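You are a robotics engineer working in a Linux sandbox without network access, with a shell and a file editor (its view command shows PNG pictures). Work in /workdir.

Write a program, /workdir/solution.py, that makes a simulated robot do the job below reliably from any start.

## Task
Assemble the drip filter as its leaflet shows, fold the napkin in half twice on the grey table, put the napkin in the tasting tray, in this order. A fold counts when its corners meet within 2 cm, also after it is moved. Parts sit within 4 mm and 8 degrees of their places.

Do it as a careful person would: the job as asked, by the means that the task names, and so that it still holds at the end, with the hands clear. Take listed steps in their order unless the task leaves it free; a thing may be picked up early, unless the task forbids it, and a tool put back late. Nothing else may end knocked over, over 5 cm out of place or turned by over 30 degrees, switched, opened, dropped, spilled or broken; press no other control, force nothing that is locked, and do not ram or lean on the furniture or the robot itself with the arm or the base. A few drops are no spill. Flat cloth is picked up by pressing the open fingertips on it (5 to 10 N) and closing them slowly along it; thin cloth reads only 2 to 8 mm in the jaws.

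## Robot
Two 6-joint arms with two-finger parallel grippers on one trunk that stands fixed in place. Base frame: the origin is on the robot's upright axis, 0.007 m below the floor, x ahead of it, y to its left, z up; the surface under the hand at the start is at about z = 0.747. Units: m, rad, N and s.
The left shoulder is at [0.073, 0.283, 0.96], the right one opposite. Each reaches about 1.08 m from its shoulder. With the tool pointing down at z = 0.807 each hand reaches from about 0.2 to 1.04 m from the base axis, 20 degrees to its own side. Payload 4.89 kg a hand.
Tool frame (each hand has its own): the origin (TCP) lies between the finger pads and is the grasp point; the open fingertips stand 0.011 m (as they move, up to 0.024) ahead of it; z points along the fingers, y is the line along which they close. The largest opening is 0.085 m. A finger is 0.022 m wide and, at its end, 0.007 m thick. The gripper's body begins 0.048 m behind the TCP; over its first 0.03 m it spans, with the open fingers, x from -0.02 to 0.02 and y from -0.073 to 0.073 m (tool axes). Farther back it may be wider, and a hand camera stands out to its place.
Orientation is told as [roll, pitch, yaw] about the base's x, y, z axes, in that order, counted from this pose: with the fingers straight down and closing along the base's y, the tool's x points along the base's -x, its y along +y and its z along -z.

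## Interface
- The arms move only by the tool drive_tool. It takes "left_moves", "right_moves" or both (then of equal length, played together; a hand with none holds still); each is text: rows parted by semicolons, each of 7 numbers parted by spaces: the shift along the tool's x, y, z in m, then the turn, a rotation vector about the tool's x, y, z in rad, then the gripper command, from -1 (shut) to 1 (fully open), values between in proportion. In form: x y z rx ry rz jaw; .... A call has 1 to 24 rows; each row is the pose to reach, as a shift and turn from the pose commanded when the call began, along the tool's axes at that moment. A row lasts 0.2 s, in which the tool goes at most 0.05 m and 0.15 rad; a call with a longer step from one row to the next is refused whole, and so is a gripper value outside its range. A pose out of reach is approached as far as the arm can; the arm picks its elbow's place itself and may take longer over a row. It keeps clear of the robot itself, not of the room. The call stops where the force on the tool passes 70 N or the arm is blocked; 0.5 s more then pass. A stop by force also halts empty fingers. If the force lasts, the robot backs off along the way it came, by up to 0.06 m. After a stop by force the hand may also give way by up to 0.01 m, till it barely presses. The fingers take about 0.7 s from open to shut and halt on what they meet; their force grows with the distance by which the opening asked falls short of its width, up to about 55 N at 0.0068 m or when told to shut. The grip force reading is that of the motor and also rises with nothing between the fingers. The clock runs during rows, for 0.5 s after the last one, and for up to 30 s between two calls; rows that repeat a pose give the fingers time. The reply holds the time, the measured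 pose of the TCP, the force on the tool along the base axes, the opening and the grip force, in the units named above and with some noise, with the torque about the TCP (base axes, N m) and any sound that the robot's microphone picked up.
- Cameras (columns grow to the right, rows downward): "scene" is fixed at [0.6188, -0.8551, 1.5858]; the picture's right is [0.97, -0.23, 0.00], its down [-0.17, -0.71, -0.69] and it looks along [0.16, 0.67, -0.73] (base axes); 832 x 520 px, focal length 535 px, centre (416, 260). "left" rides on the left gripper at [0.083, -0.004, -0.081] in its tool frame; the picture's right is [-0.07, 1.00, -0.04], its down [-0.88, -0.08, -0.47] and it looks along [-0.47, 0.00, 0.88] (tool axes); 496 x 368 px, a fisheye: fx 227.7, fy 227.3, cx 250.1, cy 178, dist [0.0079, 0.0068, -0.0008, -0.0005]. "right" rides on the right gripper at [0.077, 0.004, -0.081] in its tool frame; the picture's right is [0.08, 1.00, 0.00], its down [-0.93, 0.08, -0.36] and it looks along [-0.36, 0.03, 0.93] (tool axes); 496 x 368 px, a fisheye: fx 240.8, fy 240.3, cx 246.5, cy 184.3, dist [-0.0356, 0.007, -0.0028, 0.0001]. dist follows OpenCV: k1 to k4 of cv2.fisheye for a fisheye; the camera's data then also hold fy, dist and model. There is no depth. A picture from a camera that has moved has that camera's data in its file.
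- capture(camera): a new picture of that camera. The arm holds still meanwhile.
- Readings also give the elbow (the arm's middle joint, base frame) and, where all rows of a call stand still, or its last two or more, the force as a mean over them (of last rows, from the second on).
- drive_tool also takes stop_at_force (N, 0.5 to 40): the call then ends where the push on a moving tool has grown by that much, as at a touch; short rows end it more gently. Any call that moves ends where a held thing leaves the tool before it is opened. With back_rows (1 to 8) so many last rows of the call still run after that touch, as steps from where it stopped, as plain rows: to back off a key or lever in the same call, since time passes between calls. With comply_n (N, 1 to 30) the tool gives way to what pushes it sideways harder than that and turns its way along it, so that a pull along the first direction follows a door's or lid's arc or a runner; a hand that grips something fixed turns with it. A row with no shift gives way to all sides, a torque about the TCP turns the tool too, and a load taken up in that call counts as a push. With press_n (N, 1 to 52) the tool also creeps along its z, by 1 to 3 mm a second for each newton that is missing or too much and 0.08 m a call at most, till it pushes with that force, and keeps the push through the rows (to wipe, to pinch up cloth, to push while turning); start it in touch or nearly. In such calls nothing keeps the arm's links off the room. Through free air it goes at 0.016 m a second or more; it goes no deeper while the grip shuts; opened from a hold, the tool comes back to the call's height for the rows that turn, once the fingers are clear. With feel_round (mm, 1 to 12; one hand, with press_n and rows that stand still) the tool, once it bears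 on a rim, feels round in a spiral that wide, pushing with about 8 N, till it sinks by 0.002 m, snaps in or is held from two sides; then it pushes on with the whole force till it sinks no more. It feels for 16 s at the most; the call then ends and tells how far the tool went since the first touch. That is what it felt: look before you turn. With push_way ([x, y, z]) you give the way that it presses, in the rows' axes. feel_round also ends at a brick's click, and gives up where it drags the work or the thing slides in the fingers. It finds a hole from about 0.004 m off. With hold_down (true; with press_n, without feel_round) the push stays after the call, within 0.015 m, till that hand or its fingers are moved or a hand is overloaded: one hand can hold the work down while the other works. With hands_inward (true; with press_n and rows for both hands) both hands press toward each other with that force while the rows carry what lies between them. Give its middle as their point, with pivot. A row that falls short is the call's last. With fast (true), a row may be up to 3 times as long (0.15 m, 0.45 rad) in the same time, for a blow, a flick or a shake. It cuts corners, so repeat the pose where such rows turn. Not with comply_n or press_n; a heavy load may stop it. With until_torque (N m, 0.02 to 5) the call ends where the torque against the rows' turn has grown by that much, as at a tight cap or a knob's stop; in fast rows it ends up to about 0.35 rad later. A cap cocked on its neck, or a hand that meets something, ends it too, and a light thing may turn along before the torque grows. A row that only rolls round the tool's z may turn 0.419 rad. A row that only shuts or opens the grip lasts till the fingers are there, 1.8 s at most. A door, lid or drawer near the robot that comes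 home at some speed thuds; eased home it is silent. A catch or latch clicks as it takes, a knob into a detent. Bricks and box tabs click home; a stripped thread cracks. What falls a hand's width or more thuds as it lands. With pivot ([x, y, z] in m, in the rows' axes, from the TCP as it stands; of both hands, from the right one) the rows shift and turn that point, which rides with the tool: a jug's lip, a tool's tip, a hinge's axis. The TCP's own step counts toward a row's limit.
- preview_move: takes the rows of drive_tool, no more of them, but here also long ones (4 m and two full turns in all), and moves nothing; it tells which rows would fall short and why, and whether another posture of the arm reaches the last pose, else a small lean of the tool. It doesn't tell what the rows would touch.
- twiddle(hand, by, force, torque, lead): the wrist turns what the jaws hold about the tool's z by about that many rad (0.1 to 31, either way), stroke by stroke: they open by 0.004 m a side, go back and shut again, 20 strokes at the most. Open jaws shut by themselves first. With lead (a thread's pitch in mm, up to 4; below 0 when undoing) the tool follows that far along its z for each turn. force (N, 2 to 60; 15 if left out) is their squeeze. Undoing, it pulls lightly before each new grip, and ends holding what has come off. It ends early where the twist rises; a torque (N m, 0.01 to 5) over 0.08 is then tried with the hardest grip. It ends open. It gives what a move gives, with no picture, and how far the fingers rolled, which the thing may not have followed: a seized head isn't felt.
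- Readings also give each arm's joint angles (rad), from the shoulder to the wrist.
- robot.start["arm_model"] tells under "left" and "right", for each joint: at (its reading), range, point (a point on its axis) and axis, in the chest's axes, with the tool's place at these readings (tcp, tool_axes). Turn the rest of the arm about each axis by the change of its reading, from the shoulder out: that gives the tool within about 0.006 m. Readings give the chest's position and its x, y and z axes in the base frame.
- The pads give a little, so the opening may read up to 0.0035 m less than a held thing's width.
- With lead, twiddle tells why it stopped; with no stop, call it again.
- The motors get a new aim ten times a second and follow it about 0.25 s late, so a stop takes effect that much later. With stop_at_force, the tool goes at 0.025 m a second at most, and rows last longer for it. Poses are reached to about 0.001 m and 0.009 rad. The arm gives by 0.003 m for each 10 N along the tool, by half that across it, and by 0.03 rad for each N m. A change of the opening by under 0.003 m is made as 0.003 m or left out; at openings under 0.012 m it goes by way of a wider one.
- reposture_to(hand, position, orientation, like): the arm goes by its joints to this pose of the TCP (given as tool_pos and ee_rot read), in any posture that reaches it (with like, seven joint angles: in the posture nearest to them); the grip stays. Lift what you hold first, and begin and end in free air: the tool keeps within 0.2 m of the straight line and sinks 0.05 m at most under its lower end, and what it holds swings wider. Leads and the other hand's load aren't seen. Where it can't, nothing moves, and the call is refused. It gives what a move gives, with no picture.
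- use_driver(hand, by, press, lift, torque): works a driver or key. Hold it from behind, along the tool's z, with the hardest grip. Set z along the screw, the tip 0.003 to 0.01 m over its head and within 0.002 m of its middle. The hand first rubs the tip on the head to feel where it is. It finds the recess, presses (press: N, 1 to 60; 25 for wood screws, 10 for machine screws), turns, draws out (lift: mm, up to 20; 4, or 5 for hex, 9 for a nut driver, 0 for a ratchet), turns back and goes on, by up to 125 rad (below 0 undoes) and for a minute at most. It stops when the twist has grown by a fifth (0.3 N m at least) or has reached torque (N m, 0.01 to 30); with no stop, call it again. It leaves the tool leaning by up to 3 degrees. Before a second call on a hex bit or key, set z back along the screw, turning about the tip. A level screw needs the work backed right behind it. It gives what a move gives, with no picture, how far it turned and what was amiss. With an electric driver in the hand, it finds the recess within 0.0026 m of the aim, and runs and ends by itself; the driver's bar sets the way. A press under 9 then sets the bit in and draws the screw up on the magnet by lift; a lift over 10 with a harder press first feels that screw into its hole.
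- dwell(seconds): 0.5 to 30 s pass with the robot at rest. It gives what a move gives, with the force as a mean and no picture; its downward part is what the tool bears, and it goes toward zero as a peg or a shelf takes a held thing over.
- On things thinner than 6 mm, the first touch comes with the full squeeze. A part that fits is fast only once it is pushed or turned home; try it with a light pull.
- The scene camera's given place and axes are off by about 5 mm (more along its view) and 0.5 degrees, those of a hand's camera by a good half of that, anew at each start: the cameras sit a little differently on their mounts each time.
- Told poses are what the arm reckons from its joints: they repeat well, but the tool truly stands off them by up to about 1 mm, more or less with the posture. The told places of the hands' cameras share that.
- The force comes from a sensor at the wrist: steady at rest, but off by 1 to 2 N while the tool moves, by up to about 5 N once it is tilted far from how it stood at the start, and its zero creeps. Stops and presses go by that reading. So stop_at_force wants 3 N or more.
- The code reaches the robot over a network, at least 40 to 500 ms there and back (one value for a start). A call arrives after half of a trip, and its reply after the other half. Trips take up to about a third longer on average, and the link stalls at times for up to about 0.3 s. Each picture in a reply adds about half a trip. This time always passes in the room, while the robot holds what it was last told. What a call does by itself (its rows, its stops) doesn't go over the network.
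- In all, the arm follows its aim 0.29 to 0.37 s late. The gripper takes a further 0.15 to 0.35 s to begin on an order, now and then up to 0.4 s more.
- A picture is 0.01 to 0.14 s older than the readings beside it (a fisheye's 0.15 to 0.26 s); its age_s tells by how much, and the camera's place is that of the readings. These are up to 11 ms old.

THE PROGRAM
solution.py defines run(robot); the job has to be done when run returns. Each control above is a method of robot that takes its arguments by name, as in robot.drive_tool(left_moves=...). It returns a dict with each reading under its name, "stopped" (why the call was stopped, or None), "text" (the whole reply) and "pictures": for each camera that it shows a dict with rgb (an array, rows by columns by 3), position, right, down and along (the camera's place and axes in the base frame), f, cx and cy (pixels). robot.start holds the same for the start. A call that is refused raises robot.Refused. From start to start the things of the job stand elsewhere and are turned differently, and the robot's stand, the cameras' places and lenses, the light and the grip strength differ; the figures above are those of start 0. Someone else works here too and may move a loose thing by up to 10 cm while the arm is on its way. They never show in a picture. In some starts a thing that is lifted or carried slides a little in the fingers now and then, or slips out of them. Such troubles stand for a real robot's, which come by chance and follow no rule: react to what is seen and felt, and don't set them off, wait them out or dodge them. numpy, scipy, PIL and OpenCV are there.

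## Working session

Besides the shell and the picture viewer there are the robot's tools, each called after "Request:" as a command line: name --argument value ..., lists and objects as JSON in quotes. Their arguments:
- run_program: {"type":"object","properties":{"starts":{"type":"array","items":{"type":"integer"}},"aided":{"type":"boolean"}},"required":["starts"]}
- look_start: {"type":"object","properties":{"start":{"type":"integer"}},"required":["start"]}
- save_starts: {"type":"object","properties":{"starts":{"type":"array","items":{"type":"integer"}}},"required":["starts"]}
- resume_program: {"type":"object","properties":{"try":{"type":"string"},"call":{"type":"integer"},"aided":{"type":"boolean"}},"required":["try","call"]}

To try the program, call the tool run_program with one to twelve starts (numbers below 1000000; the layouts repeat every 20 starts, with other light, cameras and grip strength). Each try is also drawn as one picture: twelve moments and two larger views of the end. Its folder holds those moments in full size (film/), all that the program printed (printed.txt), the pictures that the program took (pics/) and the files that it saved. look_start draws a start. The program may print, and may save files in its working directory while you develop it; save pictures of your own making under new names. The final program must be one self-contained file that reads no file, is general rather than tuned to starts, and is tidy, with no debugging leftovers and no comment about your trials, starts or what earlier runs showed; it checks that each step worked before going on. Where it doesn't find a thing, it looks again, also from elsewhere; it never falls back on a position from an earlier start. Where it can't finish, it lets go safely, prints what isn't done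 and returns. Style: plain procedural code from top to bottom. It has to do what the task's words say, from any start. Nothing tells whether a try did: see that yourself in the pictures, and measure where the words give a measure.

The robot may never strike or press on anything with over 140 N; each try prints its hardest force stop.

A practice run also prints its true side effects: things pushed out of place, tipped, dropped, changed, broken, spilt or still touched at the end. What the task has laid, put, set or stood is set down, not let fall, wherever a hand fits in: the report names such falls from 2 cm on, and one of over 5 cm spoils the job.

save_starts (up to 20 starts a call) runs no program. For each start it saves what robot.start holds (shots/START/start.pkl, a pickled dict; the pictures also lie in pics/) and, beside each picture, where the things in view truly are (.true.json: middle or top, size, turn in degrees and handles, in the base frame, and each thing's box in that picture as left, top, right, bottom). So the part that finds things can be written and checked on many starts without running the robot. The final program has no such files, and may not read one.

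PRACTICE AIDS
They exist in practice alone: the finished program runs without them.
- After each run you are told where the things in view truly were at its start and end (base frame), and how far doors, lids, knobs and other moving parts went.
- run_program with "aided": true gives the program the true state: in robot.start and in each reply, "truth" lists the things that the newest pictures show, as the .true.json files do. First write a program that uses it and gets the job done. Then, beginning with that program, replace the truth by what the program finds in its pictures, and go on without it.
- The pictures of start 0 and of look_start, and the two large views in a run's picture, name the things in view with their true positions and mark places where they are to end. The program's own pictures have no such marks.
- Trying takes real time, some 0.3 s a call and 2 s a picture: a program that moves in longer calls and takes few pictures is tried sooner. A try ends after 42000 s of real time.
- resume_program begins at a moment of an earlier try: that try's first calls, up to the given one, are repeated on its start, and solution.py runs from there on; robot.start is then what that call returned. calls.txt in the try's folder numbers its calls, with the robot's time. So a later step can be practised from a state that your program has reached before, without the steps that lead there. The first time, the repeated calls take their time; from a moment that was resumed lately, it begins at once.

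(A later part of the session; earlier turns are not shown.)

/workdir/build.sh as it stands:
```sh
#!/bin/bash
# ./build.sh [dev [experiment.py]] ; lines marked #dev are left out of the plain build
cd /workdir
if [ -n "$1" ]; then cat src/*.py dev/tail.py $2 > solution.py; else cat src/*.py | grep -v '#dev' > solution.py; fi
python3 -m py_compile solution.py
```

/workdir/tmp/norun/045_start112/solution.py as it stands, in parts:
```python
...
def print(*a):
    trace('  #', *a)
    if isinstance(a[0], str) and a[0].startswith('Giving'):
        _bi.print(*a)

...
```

Request:
run_program --starts '[136,144,145,146,147,149,151,152,153,156,157,158]' --aided true

```text
start 136: the program ran to its end; ended at 503 s after 223 calls; force stops 0; side effects: none; picture: runs/057_start136/film.png
truly, at the start (base frame, m): coaster middle [0.922, -0.225, 0.744], turned -29.0 degrees; tasting glass middle [0.921, -0.086, 0.775], turned -28.0 degrees; filter plate middle [0.812, -0.003, 0.746], turned -39.0 degrees; filter cup middle [0.988, -0.152, 0.762], turned 72.0 degrees; filter press middle [0.768, -0.121, 0.757], turned -18.0 degrees; filter lid middle [0.72, 0.011, 0.751], turned 161.0 degrees; napkin middle [0.796, -0.433, 0.752], its own corners [[0.784, -0.375, 0.739], [0.847, -0.347, 0.744], [0.869, -0.529, 0.739], [0.671, -0.472, 0.739]], 35% lying open; grey table top [0.869, -0.397, 0.738], turned -104.0 degrees; tasting tray top [0.66, -0.696, 0.743], turned -102.0 degrees; tower lid middle [0.736, 0.25, 0.752], turned -49.0 degrees; drip spreader middle [0.868, 0.197, 0.747], turned -108.0 degrees; tasting tray middle [0.66, -0.696, 0.751], turned -102.0 degrees; coffee cylinder middle [0.955, 0.108, 0.764], turned -107.0 degrees; water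 vessel middle [0.826, 0.298, 0.774], turned -115.0 degrees
truly, at the end (base frame, m): coaster middle [0.845, 0.032, 0.744], turned -5.0 degrees; tasting glass middle [0.846, 0.032, 0.781], turned 137.0 degrees; filter plate middle [0.846, 0.032, 0.82], turned -29.0 degrees; filter cup middle [0.847, 0.032, 0.843], turned -93.0 degrees; filter lid middle [0.846, 0.032, 0.875], turned 168.0 degrees; napkin middle [0.796, -0.433, 0.752], its own corners [[0.784, -0.375, 0.739], [0.847, -0.347, 0.744], [0.869, -0.529, 0.739], [0.671, -0.472, 0.739]], 35% lying open; grey table top [0.869, -0.397, 0.738], turned -104.0 degrees; tasting tray top [0.66, -0.696, 0.743], turned -102.0 degrees; tasting tray middle [0.66, -0.696, 0.751], turned -102.0 degrees

start 144: the program ran to its end; ended at 574 s after 254 calls; force stops 0; side effects: none; picture: runs/057_start144/film.png
truly, at the start (base frame, m): coaster middle [0.909, -0.213, 0.749], turned -79.0 degrees; tasting glass middle [1.021, -0.125, 0.781], turned 57.0 degrees; filter plate middle [0.751, -0.133, 0.751], turned -101.0 degrees; filter cup middle [0.903, 0.064, 0.767], turned 7.0 degrees; filter press middle [0.771, 0.125, 0.762], turned 26.0 degrees; filter lid middle [0.734, -0.001, 0.757], turned -128.0 degrees; napkin middle [0.801, -0.357, 0.76], its own corners [[0.788, -0.31, 0.743], [0.811, -0.283, 0.772], [0.919, -0.416, 0.743], [0.699, -0.447, 0.745]], 32% lying open; grey table top [0.918, -0.332, 0.743], turned -99.0 degrees; tasting tray top [0.656, -0.633, 0.748], turned -92.0 degrees; tower lid middle [0.721, 0.299, 0.757], turned -144.0 degrees; tasting tray middle [0.656, -0.633, 0.758], turned -92.0 degrees
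truly, at the end (base frame, m): coaster middle [0.859, 0.079, 0.749], turned -22.0 degrees; tasting glass middle [0.86, 0.08, 0.787], turned -53.0 degrees; filter plate middle [0.86, 0.079, 0.828], turned -86.0 degrees; filter cup middle [0.861, 0.079, 0.852], turned 118.0 degrees; filter lid middle [0.86, 0.079, 0.885], turned -120.0 degrees; napkin middle [0.801, -0.357, 0.76], its own corners [[0.788, -0.31, 0.743], [0.811, -0.283, 0.772], [0.919, -0.416, 0.743], [0.699, -0.447, 0.745]], 32% lying open; grey table top [0.918, -0.332, 0.743], turned -99.0 degrees; tasting tray top [0.656, -0.633, 0.748], turned -92.0 degrees; tasting tray middle [0.656, -0.633, 0.758], turned -92.0 degrees; water vessel middle [0.754, 0.376, 0.781], turned -96.0 degrees; knurled dome nut middle [0.755, 0.493, 0.754], turned -105.0 degrees; tower lid middle [0.721, 0.299, 0.757], turned -144.0 degrees

start 145: the program ran to its end; ended at 296 s after 162 calls; force stops 0; side effects: none; picture: runs/057_start145/film.png
truly, at the start (base frame, m): coaster middle [0.602, 0.319, 0.756], turned 114.0 degrees; tasting glass middle [0.69, 0.415, 0.79], turned 128.0 degrees; filter plate middle [0.683, 0.179, 0.758], turned 26.0 degrees; filter cup middle [0.768, 0.418, 0.775], turned -101.0 degrees; filter press middle [0.568, 0.4, 0.77], turned -44.0 degrees; filter lid middle [0.803, 0.261, 0.764], turned -121.0 degrees; napkin middle [0.875, 0.005, 0.767], its own corners [[0.826, 0.039, 0.75], [0.861, 0.069, 0.797], [0.982, 0.086, 0.75], [0.85, -0.127, 0.75]], 31% lying open; grey table top [0.93, 0.061, 0.749], turned -80.0 degrees; tasting tray top [0.871, -0.288, 0.754], turned -82.0 degrees; tower lid middle [0.576, 0.548, 0.763], turned -49.0 degrees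; water vessel middle [0.613, 0.656, 0.786], turned -80.0 degrees; tasting tray middle [0.871, -0.288, 0.764], turned -82.0 degrees; drip spreader middle [0.683, 0.621, 0.758], turned -130.0 degrees; coffee cylinder middle [0.808, 0.561, 0.776], turned -88.0 degrees; knurled dome nut middle [0.495, 0.703, 0.76], turned -25.0 degrees; ceramic filter middle [0.687, 0.697, 0.787], turned -41.0 degrees
truly, at the end (base frame, m): coaster middle [0.8, 0.44, 0.756], turned 137.0 degrees; tasting glass middle [0.8, 0.441, 0.796], turned 130.0 degrees; filter plate middle [0.8, 0.442, 0.839], turned 50.0 degrees; filter cup middle [0.799, 0.442, 0.865], turned -99.0 degrees; filter lid middle [0.799, 0.442, 0.899], turned -107.0 degrees; napkin middle [0.875, 0.005, 0.767], its own corners [[0.826, 0.039, 0.75], [0.861, 0.069, 0.797], [0.982, 0.086, 0.75], [0.85, -0.127, 0.75]], 31% lying open; grey table top [0.93, 0.061, 0.749], turned -80.0 degrees; tasting tray top [0.871, -0.288, 0.754], turned -82.0 degrees; tower lid middle [0.576, 0.548, 0.763], turned -49.0 degrees; water vessel middle [0.613, 0.656, 0.786], turned -80.0 degrees; knurled dome nut middle [0.495, 0.703, 0.76], turned -25.0 degrees; tower pillar middle [0.538, 0.748, 0.779], turned -68.0 degrees; drip spreader middle [0.683, 0.621, 0.758], turned -130.0 degrees; ceramic filter middle [0.687, 0.697, 0.787], turned -41.0 degrees; lot block middle [0.509, -0.796, 0.769], turned -170.0 degrees

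start 146: the program ran to its end; ended at 297 s after 143 calls; force stops 0; side effects: none; picture: runs/057_start146/film.png
truly, at the start (base frame, m): coaster middle [0.782, 0.327, 0.751], turned -177.0 degrees; tasting glass middle [0.908, 0.209, 0.784], turned 79.0 degrees; filter plate middle [0.766, 0.131, 0.753], turned 86.0 degrees; filter cup middle [0.629, 0.361, 0.77], turned -162.0 degrees; filter press middle [0.883, 0.437, 0.764], turned -171.0 degrees; filter lid middle [0.694, 0.242, 0.758], turned -132.0 degrees; napkin middle [0.807, -0.05, 0.758], its own corners [[0.76, -0.012, 0.745], [0.808, 0.048, 0.759], [0.969, -0.019, 0.745], [0.735, -0.173, 0.745]], 39% lying open; grey table top [0.924, 0.029, 0.744], turned -80.0 degrees; tasting tray top [0.833, -0.341, 0.749], turned -91.0 degrees; tasting tray middle [0.833, -0.341, 0.758], turned -91.0 degrees
truly, at the end (base frame, m): coaster middle [0.761, 0.398, 0.751], turned 165.0 degrees; tasting glass middle [0.761, 0.397, 0.79], turned 90.0 degrees; filter plate middle [0.761, 0.398, 0.833], turned 106.0 degrees; filter cup middle [0.761, 0.397, 0.858], turned -159.0 degrees; filter lid middle [0.761, 0.397, 0.891], turned -118.0 degrees; napkin middle [0.807, -0.05, 0.758], its own corners [[0.76, -0.012, 0.745], [0.808, 0.048, 0.759], [0.969, -0.019, 0.745], [0.735, -0.173, 0.745]], 39% lying open; grey table top [0.924, 0.029, 0.744], turned -80.0 degrees; tasting tray top [0.833, -0.341, 0.749], turned -91.0 degrees; tower lid middle [0.555, 0.589, 0.758], turned -23.0 degrees; water vessel middle [0.631, 0.637, 0.781], turned -90.0 degrees; knurled dome nut middle [0.494, 0.683, 0.755], turned -33.0 degrees; tower pillar middle [0.555, 0.733, 0.773], turned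 -80.0 degrees; drip spreader middle [0.686, 0.577, 0.753], turned -133.0 degrees; tower pillar middle [0.612, 0.73, 0.773], turned -53.0 degrees; ceramic filter middle [0.713, 0.67, 0.78], turned -69.0 degrees

start 147: the program ran to its end; ended at 386 s after 182 calls; force stops 0; side effects: none; picture: runs/057_start147/film.png
truly, at the start (base frame, m): coaster middle [0.887, 0.069, 0.749], turned -96.0 degrees; tasting glass middle [0.992, 0.064, 0.782], turned -115.0 degrees; filter plate middle [0.845, -0.058, 0.751], turned -69.0 degrees; filter cup middle [0.641, -0.002, 0.768], turned -54.0 degrees; filter press middle [0.789, 0.075, 0.763], turned -126.0 degrees; filter lid middle [0.67, 0.193, 0.757], turned -100.0 degrees; napkin middle [0.755, -0.27, 0.757], its own corners [[0.724, -0.227, 0.744], [0.793, -0.176, 0.744], [0.845, -0.302, 0.749], [0.653, -0.339, 0.744]], 35% lying open; grey table top [0.885, -0.265, 0.743], turned -100.0 degrees; tasting tray top [0.646, -0.56, 0.748], turned -99.0 degrees; tasting tray middle [0.646, -0.56, 0.756], turned -99.0 degrees; tower lid middle [0.76, 0.337, 0.757], turned -131.0 degrees
truly, at the end (base frame, m): coaster middle [0.887, 0.15, 0.749], turned -137.0 degrees; tasting glass middle [0.886, 0.15, 0.788], turned 7.0 degrees; filter plate middle [0.887, 0.149, 0.829], turned -54.0 degrees; filter cup middle [0.887, 0.149, 0.853], turned -37.0 degrees; filter lid middle [0.886, 0.149, 0.886], turned -95.0 degrees; napkin middle [0.755, -0.27, 0.757], its own corners [[0.724, -0.227, 0.744], [0.793, -0.176, 0.744], [0.845, -0.302, 0.749], [0.653, -0.339, 0.744]], 35% lying open; grey table top [0.885, -0.265, 0.743], turned -100.0 degrees; tasting tray top [0.646, -0.56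, 0.748], turned -99.0 degrees; tasting tray middle [0.646, -0.56, 0.756], turned -99.0 degrees; water vessel middle [0.735, 0.454, 0.778], turned -80.0 degrees; knurled dome nut middle [0.755, 0.594, 0.754], turned -67.0 degrees; knurled dome nut middle [0.774, 0.546, 0.754], turned -90.0 degrees

start 149: the program ran to its end; ended at 474 s after 225 calls; force stops 0; side effects: none; picture: runs/057_start149/film.png
truly, at the start (base frame, m): coaster middle [0.875, -0.255, 0.751], turned -77.0 degrees; tasting glass middle [0.711, -0.055, 0.786], turned -39.0 degrees; filter plate middle [0.736, 0.079, 0.753], turned 61.0 degrees; filter cup middle [1.019, -0.054, 0.771], turned 35.0 degrees; filter press middle [0.87, 0.056, 0.765], turned -28.0 degrees; filter lid middle [0.906, -0.072, 0.759], turned 73.0 degrees; napkin middle [0.789, -0.362, 0.762], its own corners [[0.765, -0.308, 0.745], [0.816, -0.262, 0.76], [0.824, -0.298, 0.767], [0.719, -0.485, 0.745]], 28% lying open; grey table top [0.893, -0.369, 0.744], turned -103.0 degrees; tasting tray top [0.673, -0.663, 0.749], turned -103.0 degrees; tower lid middle [0.761, 0.205, 0.758], turned -77.0 degrees; tasting tray middle [0.673, -0.663, 0.758], turned -103.0 degrees; water vessel middle [0.784, 0.317, 0.781], turned -70.0 degrees; drip spreader middle [0.885, 0.238, 0.754], turned -81.0 degrees; coffee cylinder middle [0.958, 0.215, 0.773], turned -114.0 degrees; knurled dome nut middle [0.779, 0.402, 0.755], turned -162.0 degrees; ceramic filter middle [0.917, 0.316, 0.783], turned -134.0 degrees
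truly, at the end (base frame, m): coaster middle [0.852, 0.052, 0.751], turned -46.0 degrees; tasting glass middle [0.852, 0.052, 0.792], turned -28.0 degrees; filter plate middle [0.852, 0.052, 0.836], turned 64.0 degrees; filter cup middle [0.852, 0.053, 0.862], turned 162.0 degrees; filter lid middle [0.852, 0.052, 0.897], turned -32.0 degrees; napkin middle [0.789, -0.362, 0.762], its own corners [[0.765, -0.308, 0.745], [0.816, -0.262, 0.76], [0.824, -0.298, 0.767], [0.719, -0.485, 0.745]], 28% lying open; grey table top [0.893, -0.369, 0.744], turned -103.0 degrees; tasting tray top [0.673, -0.663, 0.749], turned -103.0 degrees; tasting tray middle [0.673, -0.663, 0.758], turned -103.0 degrees; knurled dome nut middle [0.786, 0.518, 0.755], turned -112.0 degrees; knurled dome nut middle [0.779, 0.402, 0.755], turned -162.0 degrees

start 151: the program ran to its end; ended at 296 s after 160 calls; force stops 0; side effects: none; picture: runs/057_start151/film.png
truly, at the start (base frame, m): coaster middle [0.768, 0.064, 0.745], turned -161.0 degrees; tasting glass middle [0.99, 0.015, 0.779], turned 51.0 degrees; filter plate middle [0.74, 0.241, 0.748], turned -29.0 degrees; filter cup middle [0.689, 0.339, 0.765], turned 165.0 degrees; filter press middle [0.945, 0.263, 0.76], turned -156.0 degrees; filter lid middle [0.623, 0.19, 0.753], turned -141.0 degrees; napkin middle [0.804, -0.148, 0.755], its own corners [[0.773, -0.103, 0.739], [0.775, -0.062, 0.762], [0.919, -0.159, 0.739], [0.74, -0.248, 0.739]], 33% lying open; grey table top [0.955, -0.055, 0.739], turned -79.0 degrees; tasting tray top [0.863, -0.426, 0.744], turned -67.0 degrees; tower lid middle [0.563, 0.443, 0.753], turned -86.0 degrees; coffee cylinder middle [0.775, 0.445,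 0.768], turned -81.0 degrees; tasting tray middle [0.863, -0.426, 0.754], turned -67.0 degrees; drip spreader middle [0.708, 0.497, 0.748], turned -37.0 degrees; water vessel middle [0.621, 0.543, 0.774], turned -102.0 degrees; ceramic filter middle [0.724, 0.576, 0.777], turned -39.0 degrees; tower pillar middle [0.634, 0.628, 0.769], turned -56.0 degrees
truly, at the end (base frame, m): coaster middle [0.82, 0.338, 0.745], turned -176.0 degrees; tasting glass middle [0.821, 0.338, 0.786], turned 137.0 degrees; filter plate middle [0.821, 0.337, 0.829], turned -18.0 degrees; filter cup middle [0.822, 0.337, 0.854], turned -160.0 degrees; filter lid middle [0.822, 0.337, 0.889], turned -124.0 degrees; napkin middle [0.804, -0.148, 0.755], its own corners [[0.773, -0.103, 0.739], [0.775, -0.062, 0.762], [0.919, -0.159, 0.739], [0.74, -0.248, 0.739]], 33% lying open; grey table top [0.955, -0.055, 0.739], turned -79.0 degrees; tasting tray top [0.863, -0.426, 0.744], turned -67.0 degrees; tower lid middle [0.563, 0.443, 0.753], turned -86.0 degrees; water vessel middle [0.621, 0.543, 0.774], turned -102.0 degrees; knurled dome nut middle [0.51, 0.603, 0.75], turned -107.0 degrees; tower pillar middle [0.634, 0.628, 0.769], turned -56.0 degrees; knurled dome nut middle [0.55, 0.685, 0.75], turned -109.0 degrees; tower pillar middle [0.581, 0.725, 0.769], turned -66.0 degrees; drip spreader middle [0.708, 0.497, 0.748], turned -37.0 degrees; ceramic filter middle [0.724, 0.576, 0.777], turned -39.0 degrees

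start 152: the program ran to its end; ended at 394 s after 195 calls; force stops 0; side effects: none; picture: runs/057_start152/film.png
truly, at the start (base frame, m): coaster middle [0.901, 0.272, 0.75], turned 86.0 degrees; tasting glass middle [0.798, 0.341, 0.781], turned -105.0 degrees; filter plate middle [0.713, 0.214, 0.752], turned 85.0 degrees; filter cup middle [0.636, 0.328, 0.768], turned 109.0 degrees; filter press middle [0.617, 0.129, 0.763], turned -104.0 degrees; filter lid middle [0.835, 0.143, 0.757], turned 88.0 degrees; napkin middle [0.843, -0.033, 0.76], its own corners [[0.808, 0.007, 0.745], [0.862, 0.06, 0.76], [1.002, -0.012, 0.745], [0.811, -0.127, 0.745]], 36% lying open; grey table top [0.949, -0.016, 0.744], turned -84.0 degrees; tasting tray top [0.833, -0.365, 0.749], turned -84.0 degrees; tower lid middle [0.648, 0.472, 0.758], turned -123.0 degrees; drip spreader middle [0.737, 0.557, 0.753], turned -100.0 degrees; water vessel middle [0.688, 0.628, 0.781], turned -51.0 degrees; tasting tray middle [0.833, -0.365, 0.758], turned -84.0 degrees; coffee cylinder middle [0.879, 0.541, 0.774], turned -37.0 degrees; ceramic filter middle [0.763, 0.631, 0.78], turned -46.0 degrees; tower pillar middle [0.711, 0.689, 0.773], turned -82.0 degrees
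truly, at the end (base frame, m): coaster middle [0.849, 0.371, 0.75], turned 68.0 degrees; tasting glass middle [0.85, 0.371, 0.786], turned -103.0 degrees; filter plate middle [0.851, 0.37, 0.825], turned 100.0 degrees; filter cup middle [0.85, 0.37, 0.848], turned 121.0 degrees; filter lid middle [0.85, 0.37, 0.879], turned 103.0 degrees; napkin middle [0.843, -0.033, 0.76], its own corners [[0.808, 0.007, 0.745], [0.862, 0.06, 0.76], [1.002, -0.012, 0.745], [0.811, -0.127, 0.745]], 36% lying open; grey table top [0.949, -0.016, 0.744], turned -84.0 degrees; tasting tray top [0.833, -0.365, 0.749], turned -84.0 degrees; tower lid middle [0.648, 0.472, 0.758], turned -123.0 degrees; water vessel middle [0.688, 0.628, 0.781], turned -51.0 degrees; knurled dome nut middle [0.647, 0.699, 0.756], turned -37.0 degrees; knurled dome nut middle [0.562, 0.751, 0.756], turned -101.0 degrees; drip spreader middle [0.737, 0.557, 0.753], turned -100.0 degrees; tower pillar middle [0.711, 0.689, 0.773], turned -82.0 degrees

start 153: the program ran to its end; ended at 314 s after 174 calls; force stops 0; side effects: none; picture: runs/057_start153/film.png
truly, at the start (base frame, m): coaster middle [0.932, 0.272, 0.749], turned -153.0 degrees; tasting glass middle [0.803, 0.236, 0.781], turned -20.0 degrees; filter plate middle [0.7, 0.205, 0.751], turned -18.0 degrees; filter cup middle [0.872, 0.363, 0.767], turned -135.0 degrees; filter press middle [0.903, 0.066, 0.762], turned -107.0 degrees; filter lid middle [0.729, 0.08, 0.756], turned 164.0 degrees; napkin middle [0.837, -0.096, 0.759], its own corners [[0.766, -0.083, 0.743], [0.81, 0.003, 0.749], [0.926, -0.009, 0.743], [0.82, -0.242, 0.743]], 35% lying open; grey table top [0.971, -0.068, 0.742], turned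 -83.0 degrees; tasting tray top [0.845, -0.427, 0.747], turned -89.0 degrees; knurled dome nut middle [0.591, 0.601, 0.754], turned -29.0 degrees; knurled dome nut middle [0.571, 0.701, 0.754], turned -86.0 degrees; tower pillar middle [0.63, 0.658, 0.774], turned -89.0 degrees; water vessel middle [0.677, 0.6, 0.778], turned -70.0 degrees; tower pillar middle [0.618, 0.795, 0.774], turned -48.0 degrees; tower lid middle [0.659, 0.511, 0.756], turned -122.0 degrees; tower pillar middle [0.695, 0.689, 0.774], turned -32.0 degrees
truly, at the end (base frame, m): coaster middle [0.866, 0.318, 0.749], turned -175.0 degrees; tasting glass middle [0.867, 0.318, 0.786], turned -13.0 degrees; filter plate middle [0.868, 0.318, 0.827], turned -6.0 degrees; filter cup middle [0.868, 0.317, 0.851], turned -80.0 degrees; filter lid middle [0.868, 0.317, 0.883], turned -175.0 degrees; napkin middle [0.837, -0.096, 0.759], its own corners [[0.766, -0.083, 0.743], [0.81, 0.003, 0.749], [0.926, -0.009, 0.743], [0.82, -0.242, 0.743]], 35% lying open; grey table top [0.971, -0.068, 0.742], turned -83.0 degrees; tasting tray top [0.845, -0.427, 0.747], turned -89.0 degrees; knurled dome nut middle [0.591, 0.601, 0.754], turned -29.0 degrees; tower lid middle [0.659, 0.511, 0.756], turned -122.0 degrees; tower pillar middle [0.63, 0.658, 0.774], turned -89.0 degrees; water vessel middle [0.677, 0.6, 0.778], turned -70.0 degrees; knurled dome nut middle [0.571, 0.701, 0.754], turned -86.0 degrees; tower pillar middle [0.695, 0.689, 0.774], turned -32.0 degrees; drip spreader middle [0.757, 0.505, 0.751], turned -109.0 degrees; ceramic filter middle [0.776, 0.574, 0.782], turned -81.0 degrees

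start 156: the program ran to its end; ended at 443 s after 223 calls; force stops 0; side effects: none; picture: runs/057_start156/film.png
truly, at the start (base frame, m): coaster middle [0.922, -0.225, 0.744], turned -29.0 degrees; tasting glass middle [0.921, -0.086, 0.775], turned -28.0 degrees; filter plate middle [0.812, -0.003, 0.746], turned -39.0 degrees; filter cup middle [0.988, -0.152, 0.762], turned 72.0 degrees; filter press middle [0.768, -0.121, 0.757], turned -18.0 degrees; filter lid middle [0.72, 0.011, 0.751], turned 161.0 degrees; napkin middle [0.796, -0.433, 0.752], its own corners [[0.784, -0.375, 0.739], [0.847, -0.347, 0.744], [0.869, -0.529, 0.739], [0.671, -0.472, 0.739]], 35% lying open; grey table top [0.869, -0.397, 0.738], turned -104.0 degrees; tasting tray top [0.66, -0.696, 0.743], turned -102.0 degrees; tasting tray middle [0.66, -0.696, 0.751], turned -102.0 degrees; tower lid middle [0.736, 0.25, 0.752], turned -49.0 degrees
truly, at the end (base frame, m): coaster middle [0.831, 0.019, 0.744], turned -5.0 degrees; tasting glass middle [0.83, 0.02, 0.781], turned 136.0 degrees; filter plate middle [0.831, 0.021, 0.82], turned -37.0 degrees; filter cup middle [0.831, 0.021, 0.843], turned -97.0 degrees; filter lid middle [0.831, 0.021, 0.875], turned 167.0 degrees; napkin middle [0.796, -0.433, 0.752], its own corners [[0.784, -0.375, 0.739], [0.847, -0.347, 0.744], [0.869, -0.529, 0.739], [0.671, -0.472, 0.739]], 35% lying open; grey table top [0.869, -0.397, 0.738], turned -104.0 degrees; tasting tray top [0.66, -0.696, 0.743], turned -102.0 degrees; tasting tray middle [0.66, -0.696, 0.751], turned -102.0 degrees

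start 157: the program ran to its end; ended at 341 s after 178 calls; force stops 0; side effects: none; picture: runs/057_start157/film.png
truly, at the start (base frame, m): coaster middle [0.651, 0.15, 0.753], turned -174.0 degrees; tasting glass middle [0.959, 0.023, 0.788], turned 73.0 degrees; filter plate middle [0.709, 0.251, 0.756], turned -118.0 degrees; filter cup middle [0.767, -0.026, 0.773], turned 8.0 degrees; filter press middle [0.85, 0.168, 0.768], turned -30.0 degrees; filter lid middle [0.67, -0.002, 0.761], turned 70.0 degrees; napkin middle [0.765, -0.22, 0.762], its own corners [[0.713, -0.196, 0.747], [0.765, -0.122, 0.747], [0.912, -0.216, 0.747], [0.707, -0.351, 0.75]], 38% lying open; grey table top [0.904, -0.205, 0.747], turned -95.0 degrees; tasting tray top [0.664, -0.512, 0.751], turned -95.0 degrees; tower lid middle [0.663, 0.388, 0.761], turned -77.0 degrees; water vessel middle [0.723, 0.456, 0.783], turned -67.0 degrees; drip spreader middle [0.814, 0.387, 0.755], turned -141.0 degrees; tasting tray middle [0.664, -0.512, 0.76], turned -95.0 degrees; ceramic filter middle [0.832, 0.475, 0.785], turned -109.0 degrees; coffee cylinder middle [0.938, 0.353, 0.775], turned -84.0 degrees; knurled dome nut middle [0.65, 0.558, 0.758], turned -101.0 degrees
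truly, at the end (base frame, m): coaster middle [0.878, 0.199, 0.753], turned -164.0 degrees; tasting glass middle [0.878, 0.2, 0.794], turned 140.0 degrees; filter plate middle [0.878, 0.199, 0.837], turned -117.0 degrees; filter cup middle [0.879, 0.2, 0.863], turned 26.0 degrees; filter lid middle [0.88, 0.2, 0.898], turned 90.0 degrees; napkin middle [0.765, -0.22, 0.762], its own corners [[0.713, -0.196, 0.747], [0.765, -0.122, 0.747], [0.912, -0.216, 0.747], [0.707, -0.351, 0.75]], 38% lying open; grey table top [0.904, -0.205, 0.747], turned -95.0 degrees; tasting tray top [0.664, -0.512, 0.751], turned -95.0 degrees; knurled dome nut middle [0.65, 0.558, 0.758], turned -101.0 degrees; tasting tray middle [0.664, -0.512, 0.76], turned -95.0 degrees; tower lid middle [0.663, 0.388, 0.761], turned -77.0 degrees; water vessel middle [0.723, 0.456, 0.783], turned -67.0 degrees; tower pillar middle [0.751, 0.559, 0.775], turned -147.0 degrees; knurled dome nut middle [0.705, 0.661, 0.758], turned -119.0 degrees; tower pillar middle [0.796, 0.549, 0.775], turned -112.0 degrees

start 158: the program ran to its end; ended at 367 s after 197 calls; force stops 0; side effects: none; picture: runs/057_start158/film.png
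truly, at the start (base frame, m): coaster middle [0.788, -0.119, 0.752], turned 169.0 degrees; tasting glass middle [0.993, 0.135, 0.784], turned -41.0 degrees; filter plate middle [0.701, 0.132, 0.754], turned -167.0 degrees; filter cup middle [0.998, -0.025, 0.77], turned -16.0 degrees; filter press middle [0.746, 0.05, 0.765], turned 132.0 degrees; filter lid middle [0.822, 0.01, 0.759], turned 105.0 degrees; napkin middle [0.814, -0.275, 0.762], its own corners [[0.794, -0.242, 0.746], [0.853, -0.191, 0.746], [0.919, -0.271, 0.763], [0.727, -0.361, 0.746]], 25% lying open; grey table top [0.939, -0.269, 0.745], turned -94.0 degrees; tasting tray top [0.759, -0.6, 0.75], turned -103.0 degrees; tower lid middle [0.693, 0.28, 0.759], turned -123.0 degrees; tasting tray middle [0.759, -0.6, 0.758], turned -103.0 degrees
truly, at the end (base frame, m): coaster middle [0.867, 0.131, 0.752], turned 163.0 degrees; tasting glass middle [0.867, 0.131, 0.79], turned 36.0 degrees; filter plate middle [0.868, 0.13, 0.831], turned -161.0 degrees; filter cup middle [0.868, 0.13, 0.855], turned 116.0 degrees; filter lid middle [0.868, 0.13, 0.888], turned 114.0 degrees; napkin middle [0.814, -0.275, 0.762], its own corners [[0.794, -0.242, 0.746], [0.853, -0.191, 0.746], [0.919, -0.271, 0.763], [0.727, -0.361, 0.746]], 25% lying open; grey table top [0.939, -0.269, 0.745], turned -94.0 degrees; tasting tray top [0.759, -0.6, 0.75], turned -103.0 degrees; knurled dome nut middle [0.697, 0.469, 0.756], turned -82.0 degrees; knurled dome nut middle [0.686, 0.569, 0.756], turned -59.0 degrees; water vessel middle [0.767, 0.39, 0.786], turned -57.0 degrees; tower pillar middle [0.768, 0.573, 0.775], turned -98.0 degrees; tower lid middle [0.693, 0.28, 0.759], turned -123.0 degrees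; tower pillar middle [0.798, 0.532, 0.775], turned -78.0 degrees; tasting tray middle [0.759, -0.6, 0.758], turned -103.0 degrees
```

```bash
cd /workdir && cp dev/final_046.py solution.py; for d in runs/057_*; do echo $d $(grep -c "left the tool" $d/trace.txt) $(grep -c "Broken" $d/trace.txt) $(tail -1 $d/trace.txt); done; grep -h peril runs/057_*/trace.txt | python3 -c "
import sys,ast,collections
c=collections.Counter()
for l in sys.stdin:
    v=ast.literal_eval(l[l.index('['):]); i=v.index(min(v)); c[i]+=1
    if i: print(v)
print(c)" | tail -40
```

```text
runs/057_start136 0 0 cpu 18
runs/057_start144 0 0 cpu 26
runs/057_start145 0 0 cpu 16
runs/057_start146 0 0 cpu 16
runs/057_start147 0 0 cpu 17
runs/057_start149 0 0 cpu 19
runs/057_start151 0 0 cpu 16
runs/057_start152 0 0 cpu 22
runs/057_start153 0 0 cpu 16
runs/057_start156 0 0 cpu 18
runs/057_start157 0 0 cpu 16
runs/057_start158 0 0 cpu 17
[405, 429, 346, 451, 349, 484, 344]
[308, 308, 307, 653, 316, 1281, 402]
[480, 479, 481, 486, 487, 511, 510]
[176, 190, 158, 194, 289, 197, 363]
[253, 264, 151, 275, 178, 105, 204]
[295, 342, 287, 392, 301, 442, 312]
[429, 421, 438, 359, 424, 438, 371]
[473, 453, 453, 471, 468, 657, 477]
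[504, 885, 497, 1625, 507, 2601, 531]
[547, 583, 489, 607, 376, 621, 400]
[203, 206, 200, 198, 461, 79, 612]
[365, 375, 367, 356, 382, 385, 377]
[509, 503, 504, 508, 516, 525, 507]
[519, 518, 497, 514, 507, 510, 507]
[163, 184, 131, 200, 79, 334, 238]
[91, 94, 90, 153, 261, 181, 304]
[395, 868, 366, 1292, 370, 2126, 386]
[495, 472, 494, 485, 524, 514, 838]
[508, 503, 507, 515, 516, 1060, 535]
[284, 283, 285, 293, 295, 281, 355]
[657, 500, 489, 516, 496, 547, 534]
[445, 444, 444, 449, 449, 460, 467]
[485, 131, 484, 143, 516, 175, 512]
[458, 455, 457, 463, 464, 479, 478]
[268, 283, 271, 260, 272, 282, 277]
[204, 63, 234, 69, 243, 81, 227]
[217, 214, 222, 229, 230, 279, 227]
[426, 425, 410, 371, 424, 411, 435]
[434, 437, 421, 467, 435, 527, 421]
[425, 406, 440, 647, 435, 1227, 452]
[199, 155, 258, 187, 285, 921, 327]
[90, 86, 86, 213, 93, 281, 105]
[382, 816, 337, 1177, 376, 2028, 443]
[440, 493, 396, 506, 402, 533, 393]
[480, 481, 481, 477, 479, 506, 495]
[549, 517, 520, 522, 524, 535, 536]
[231, 256, 227, 272, 224, 309, 230]
[195, 184, 235, 187, 261, 176, 323]
[283, 252, 330, 606, 361, 1291, 432]
Counter({0: 49, 1: 19, 2: 15, 3: 9, 4: 5, 5: 4, 6: 2})
```

```bash
cd /workdir && ./build.sh && cp solution.py dev/final_058.py && cp -r src dev/src_058 && grep -n "print(" solution.py && wc -l solution.py
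```

```text
1614:        print("Broken off:", complaint)
1642:        print("Not done: the filter isn't assembled, and the napkin is neither folded nor in the tray.")
1644:        print("Not done: the napkin doesn't lie folded in the tray.")
1646 solution.py
```

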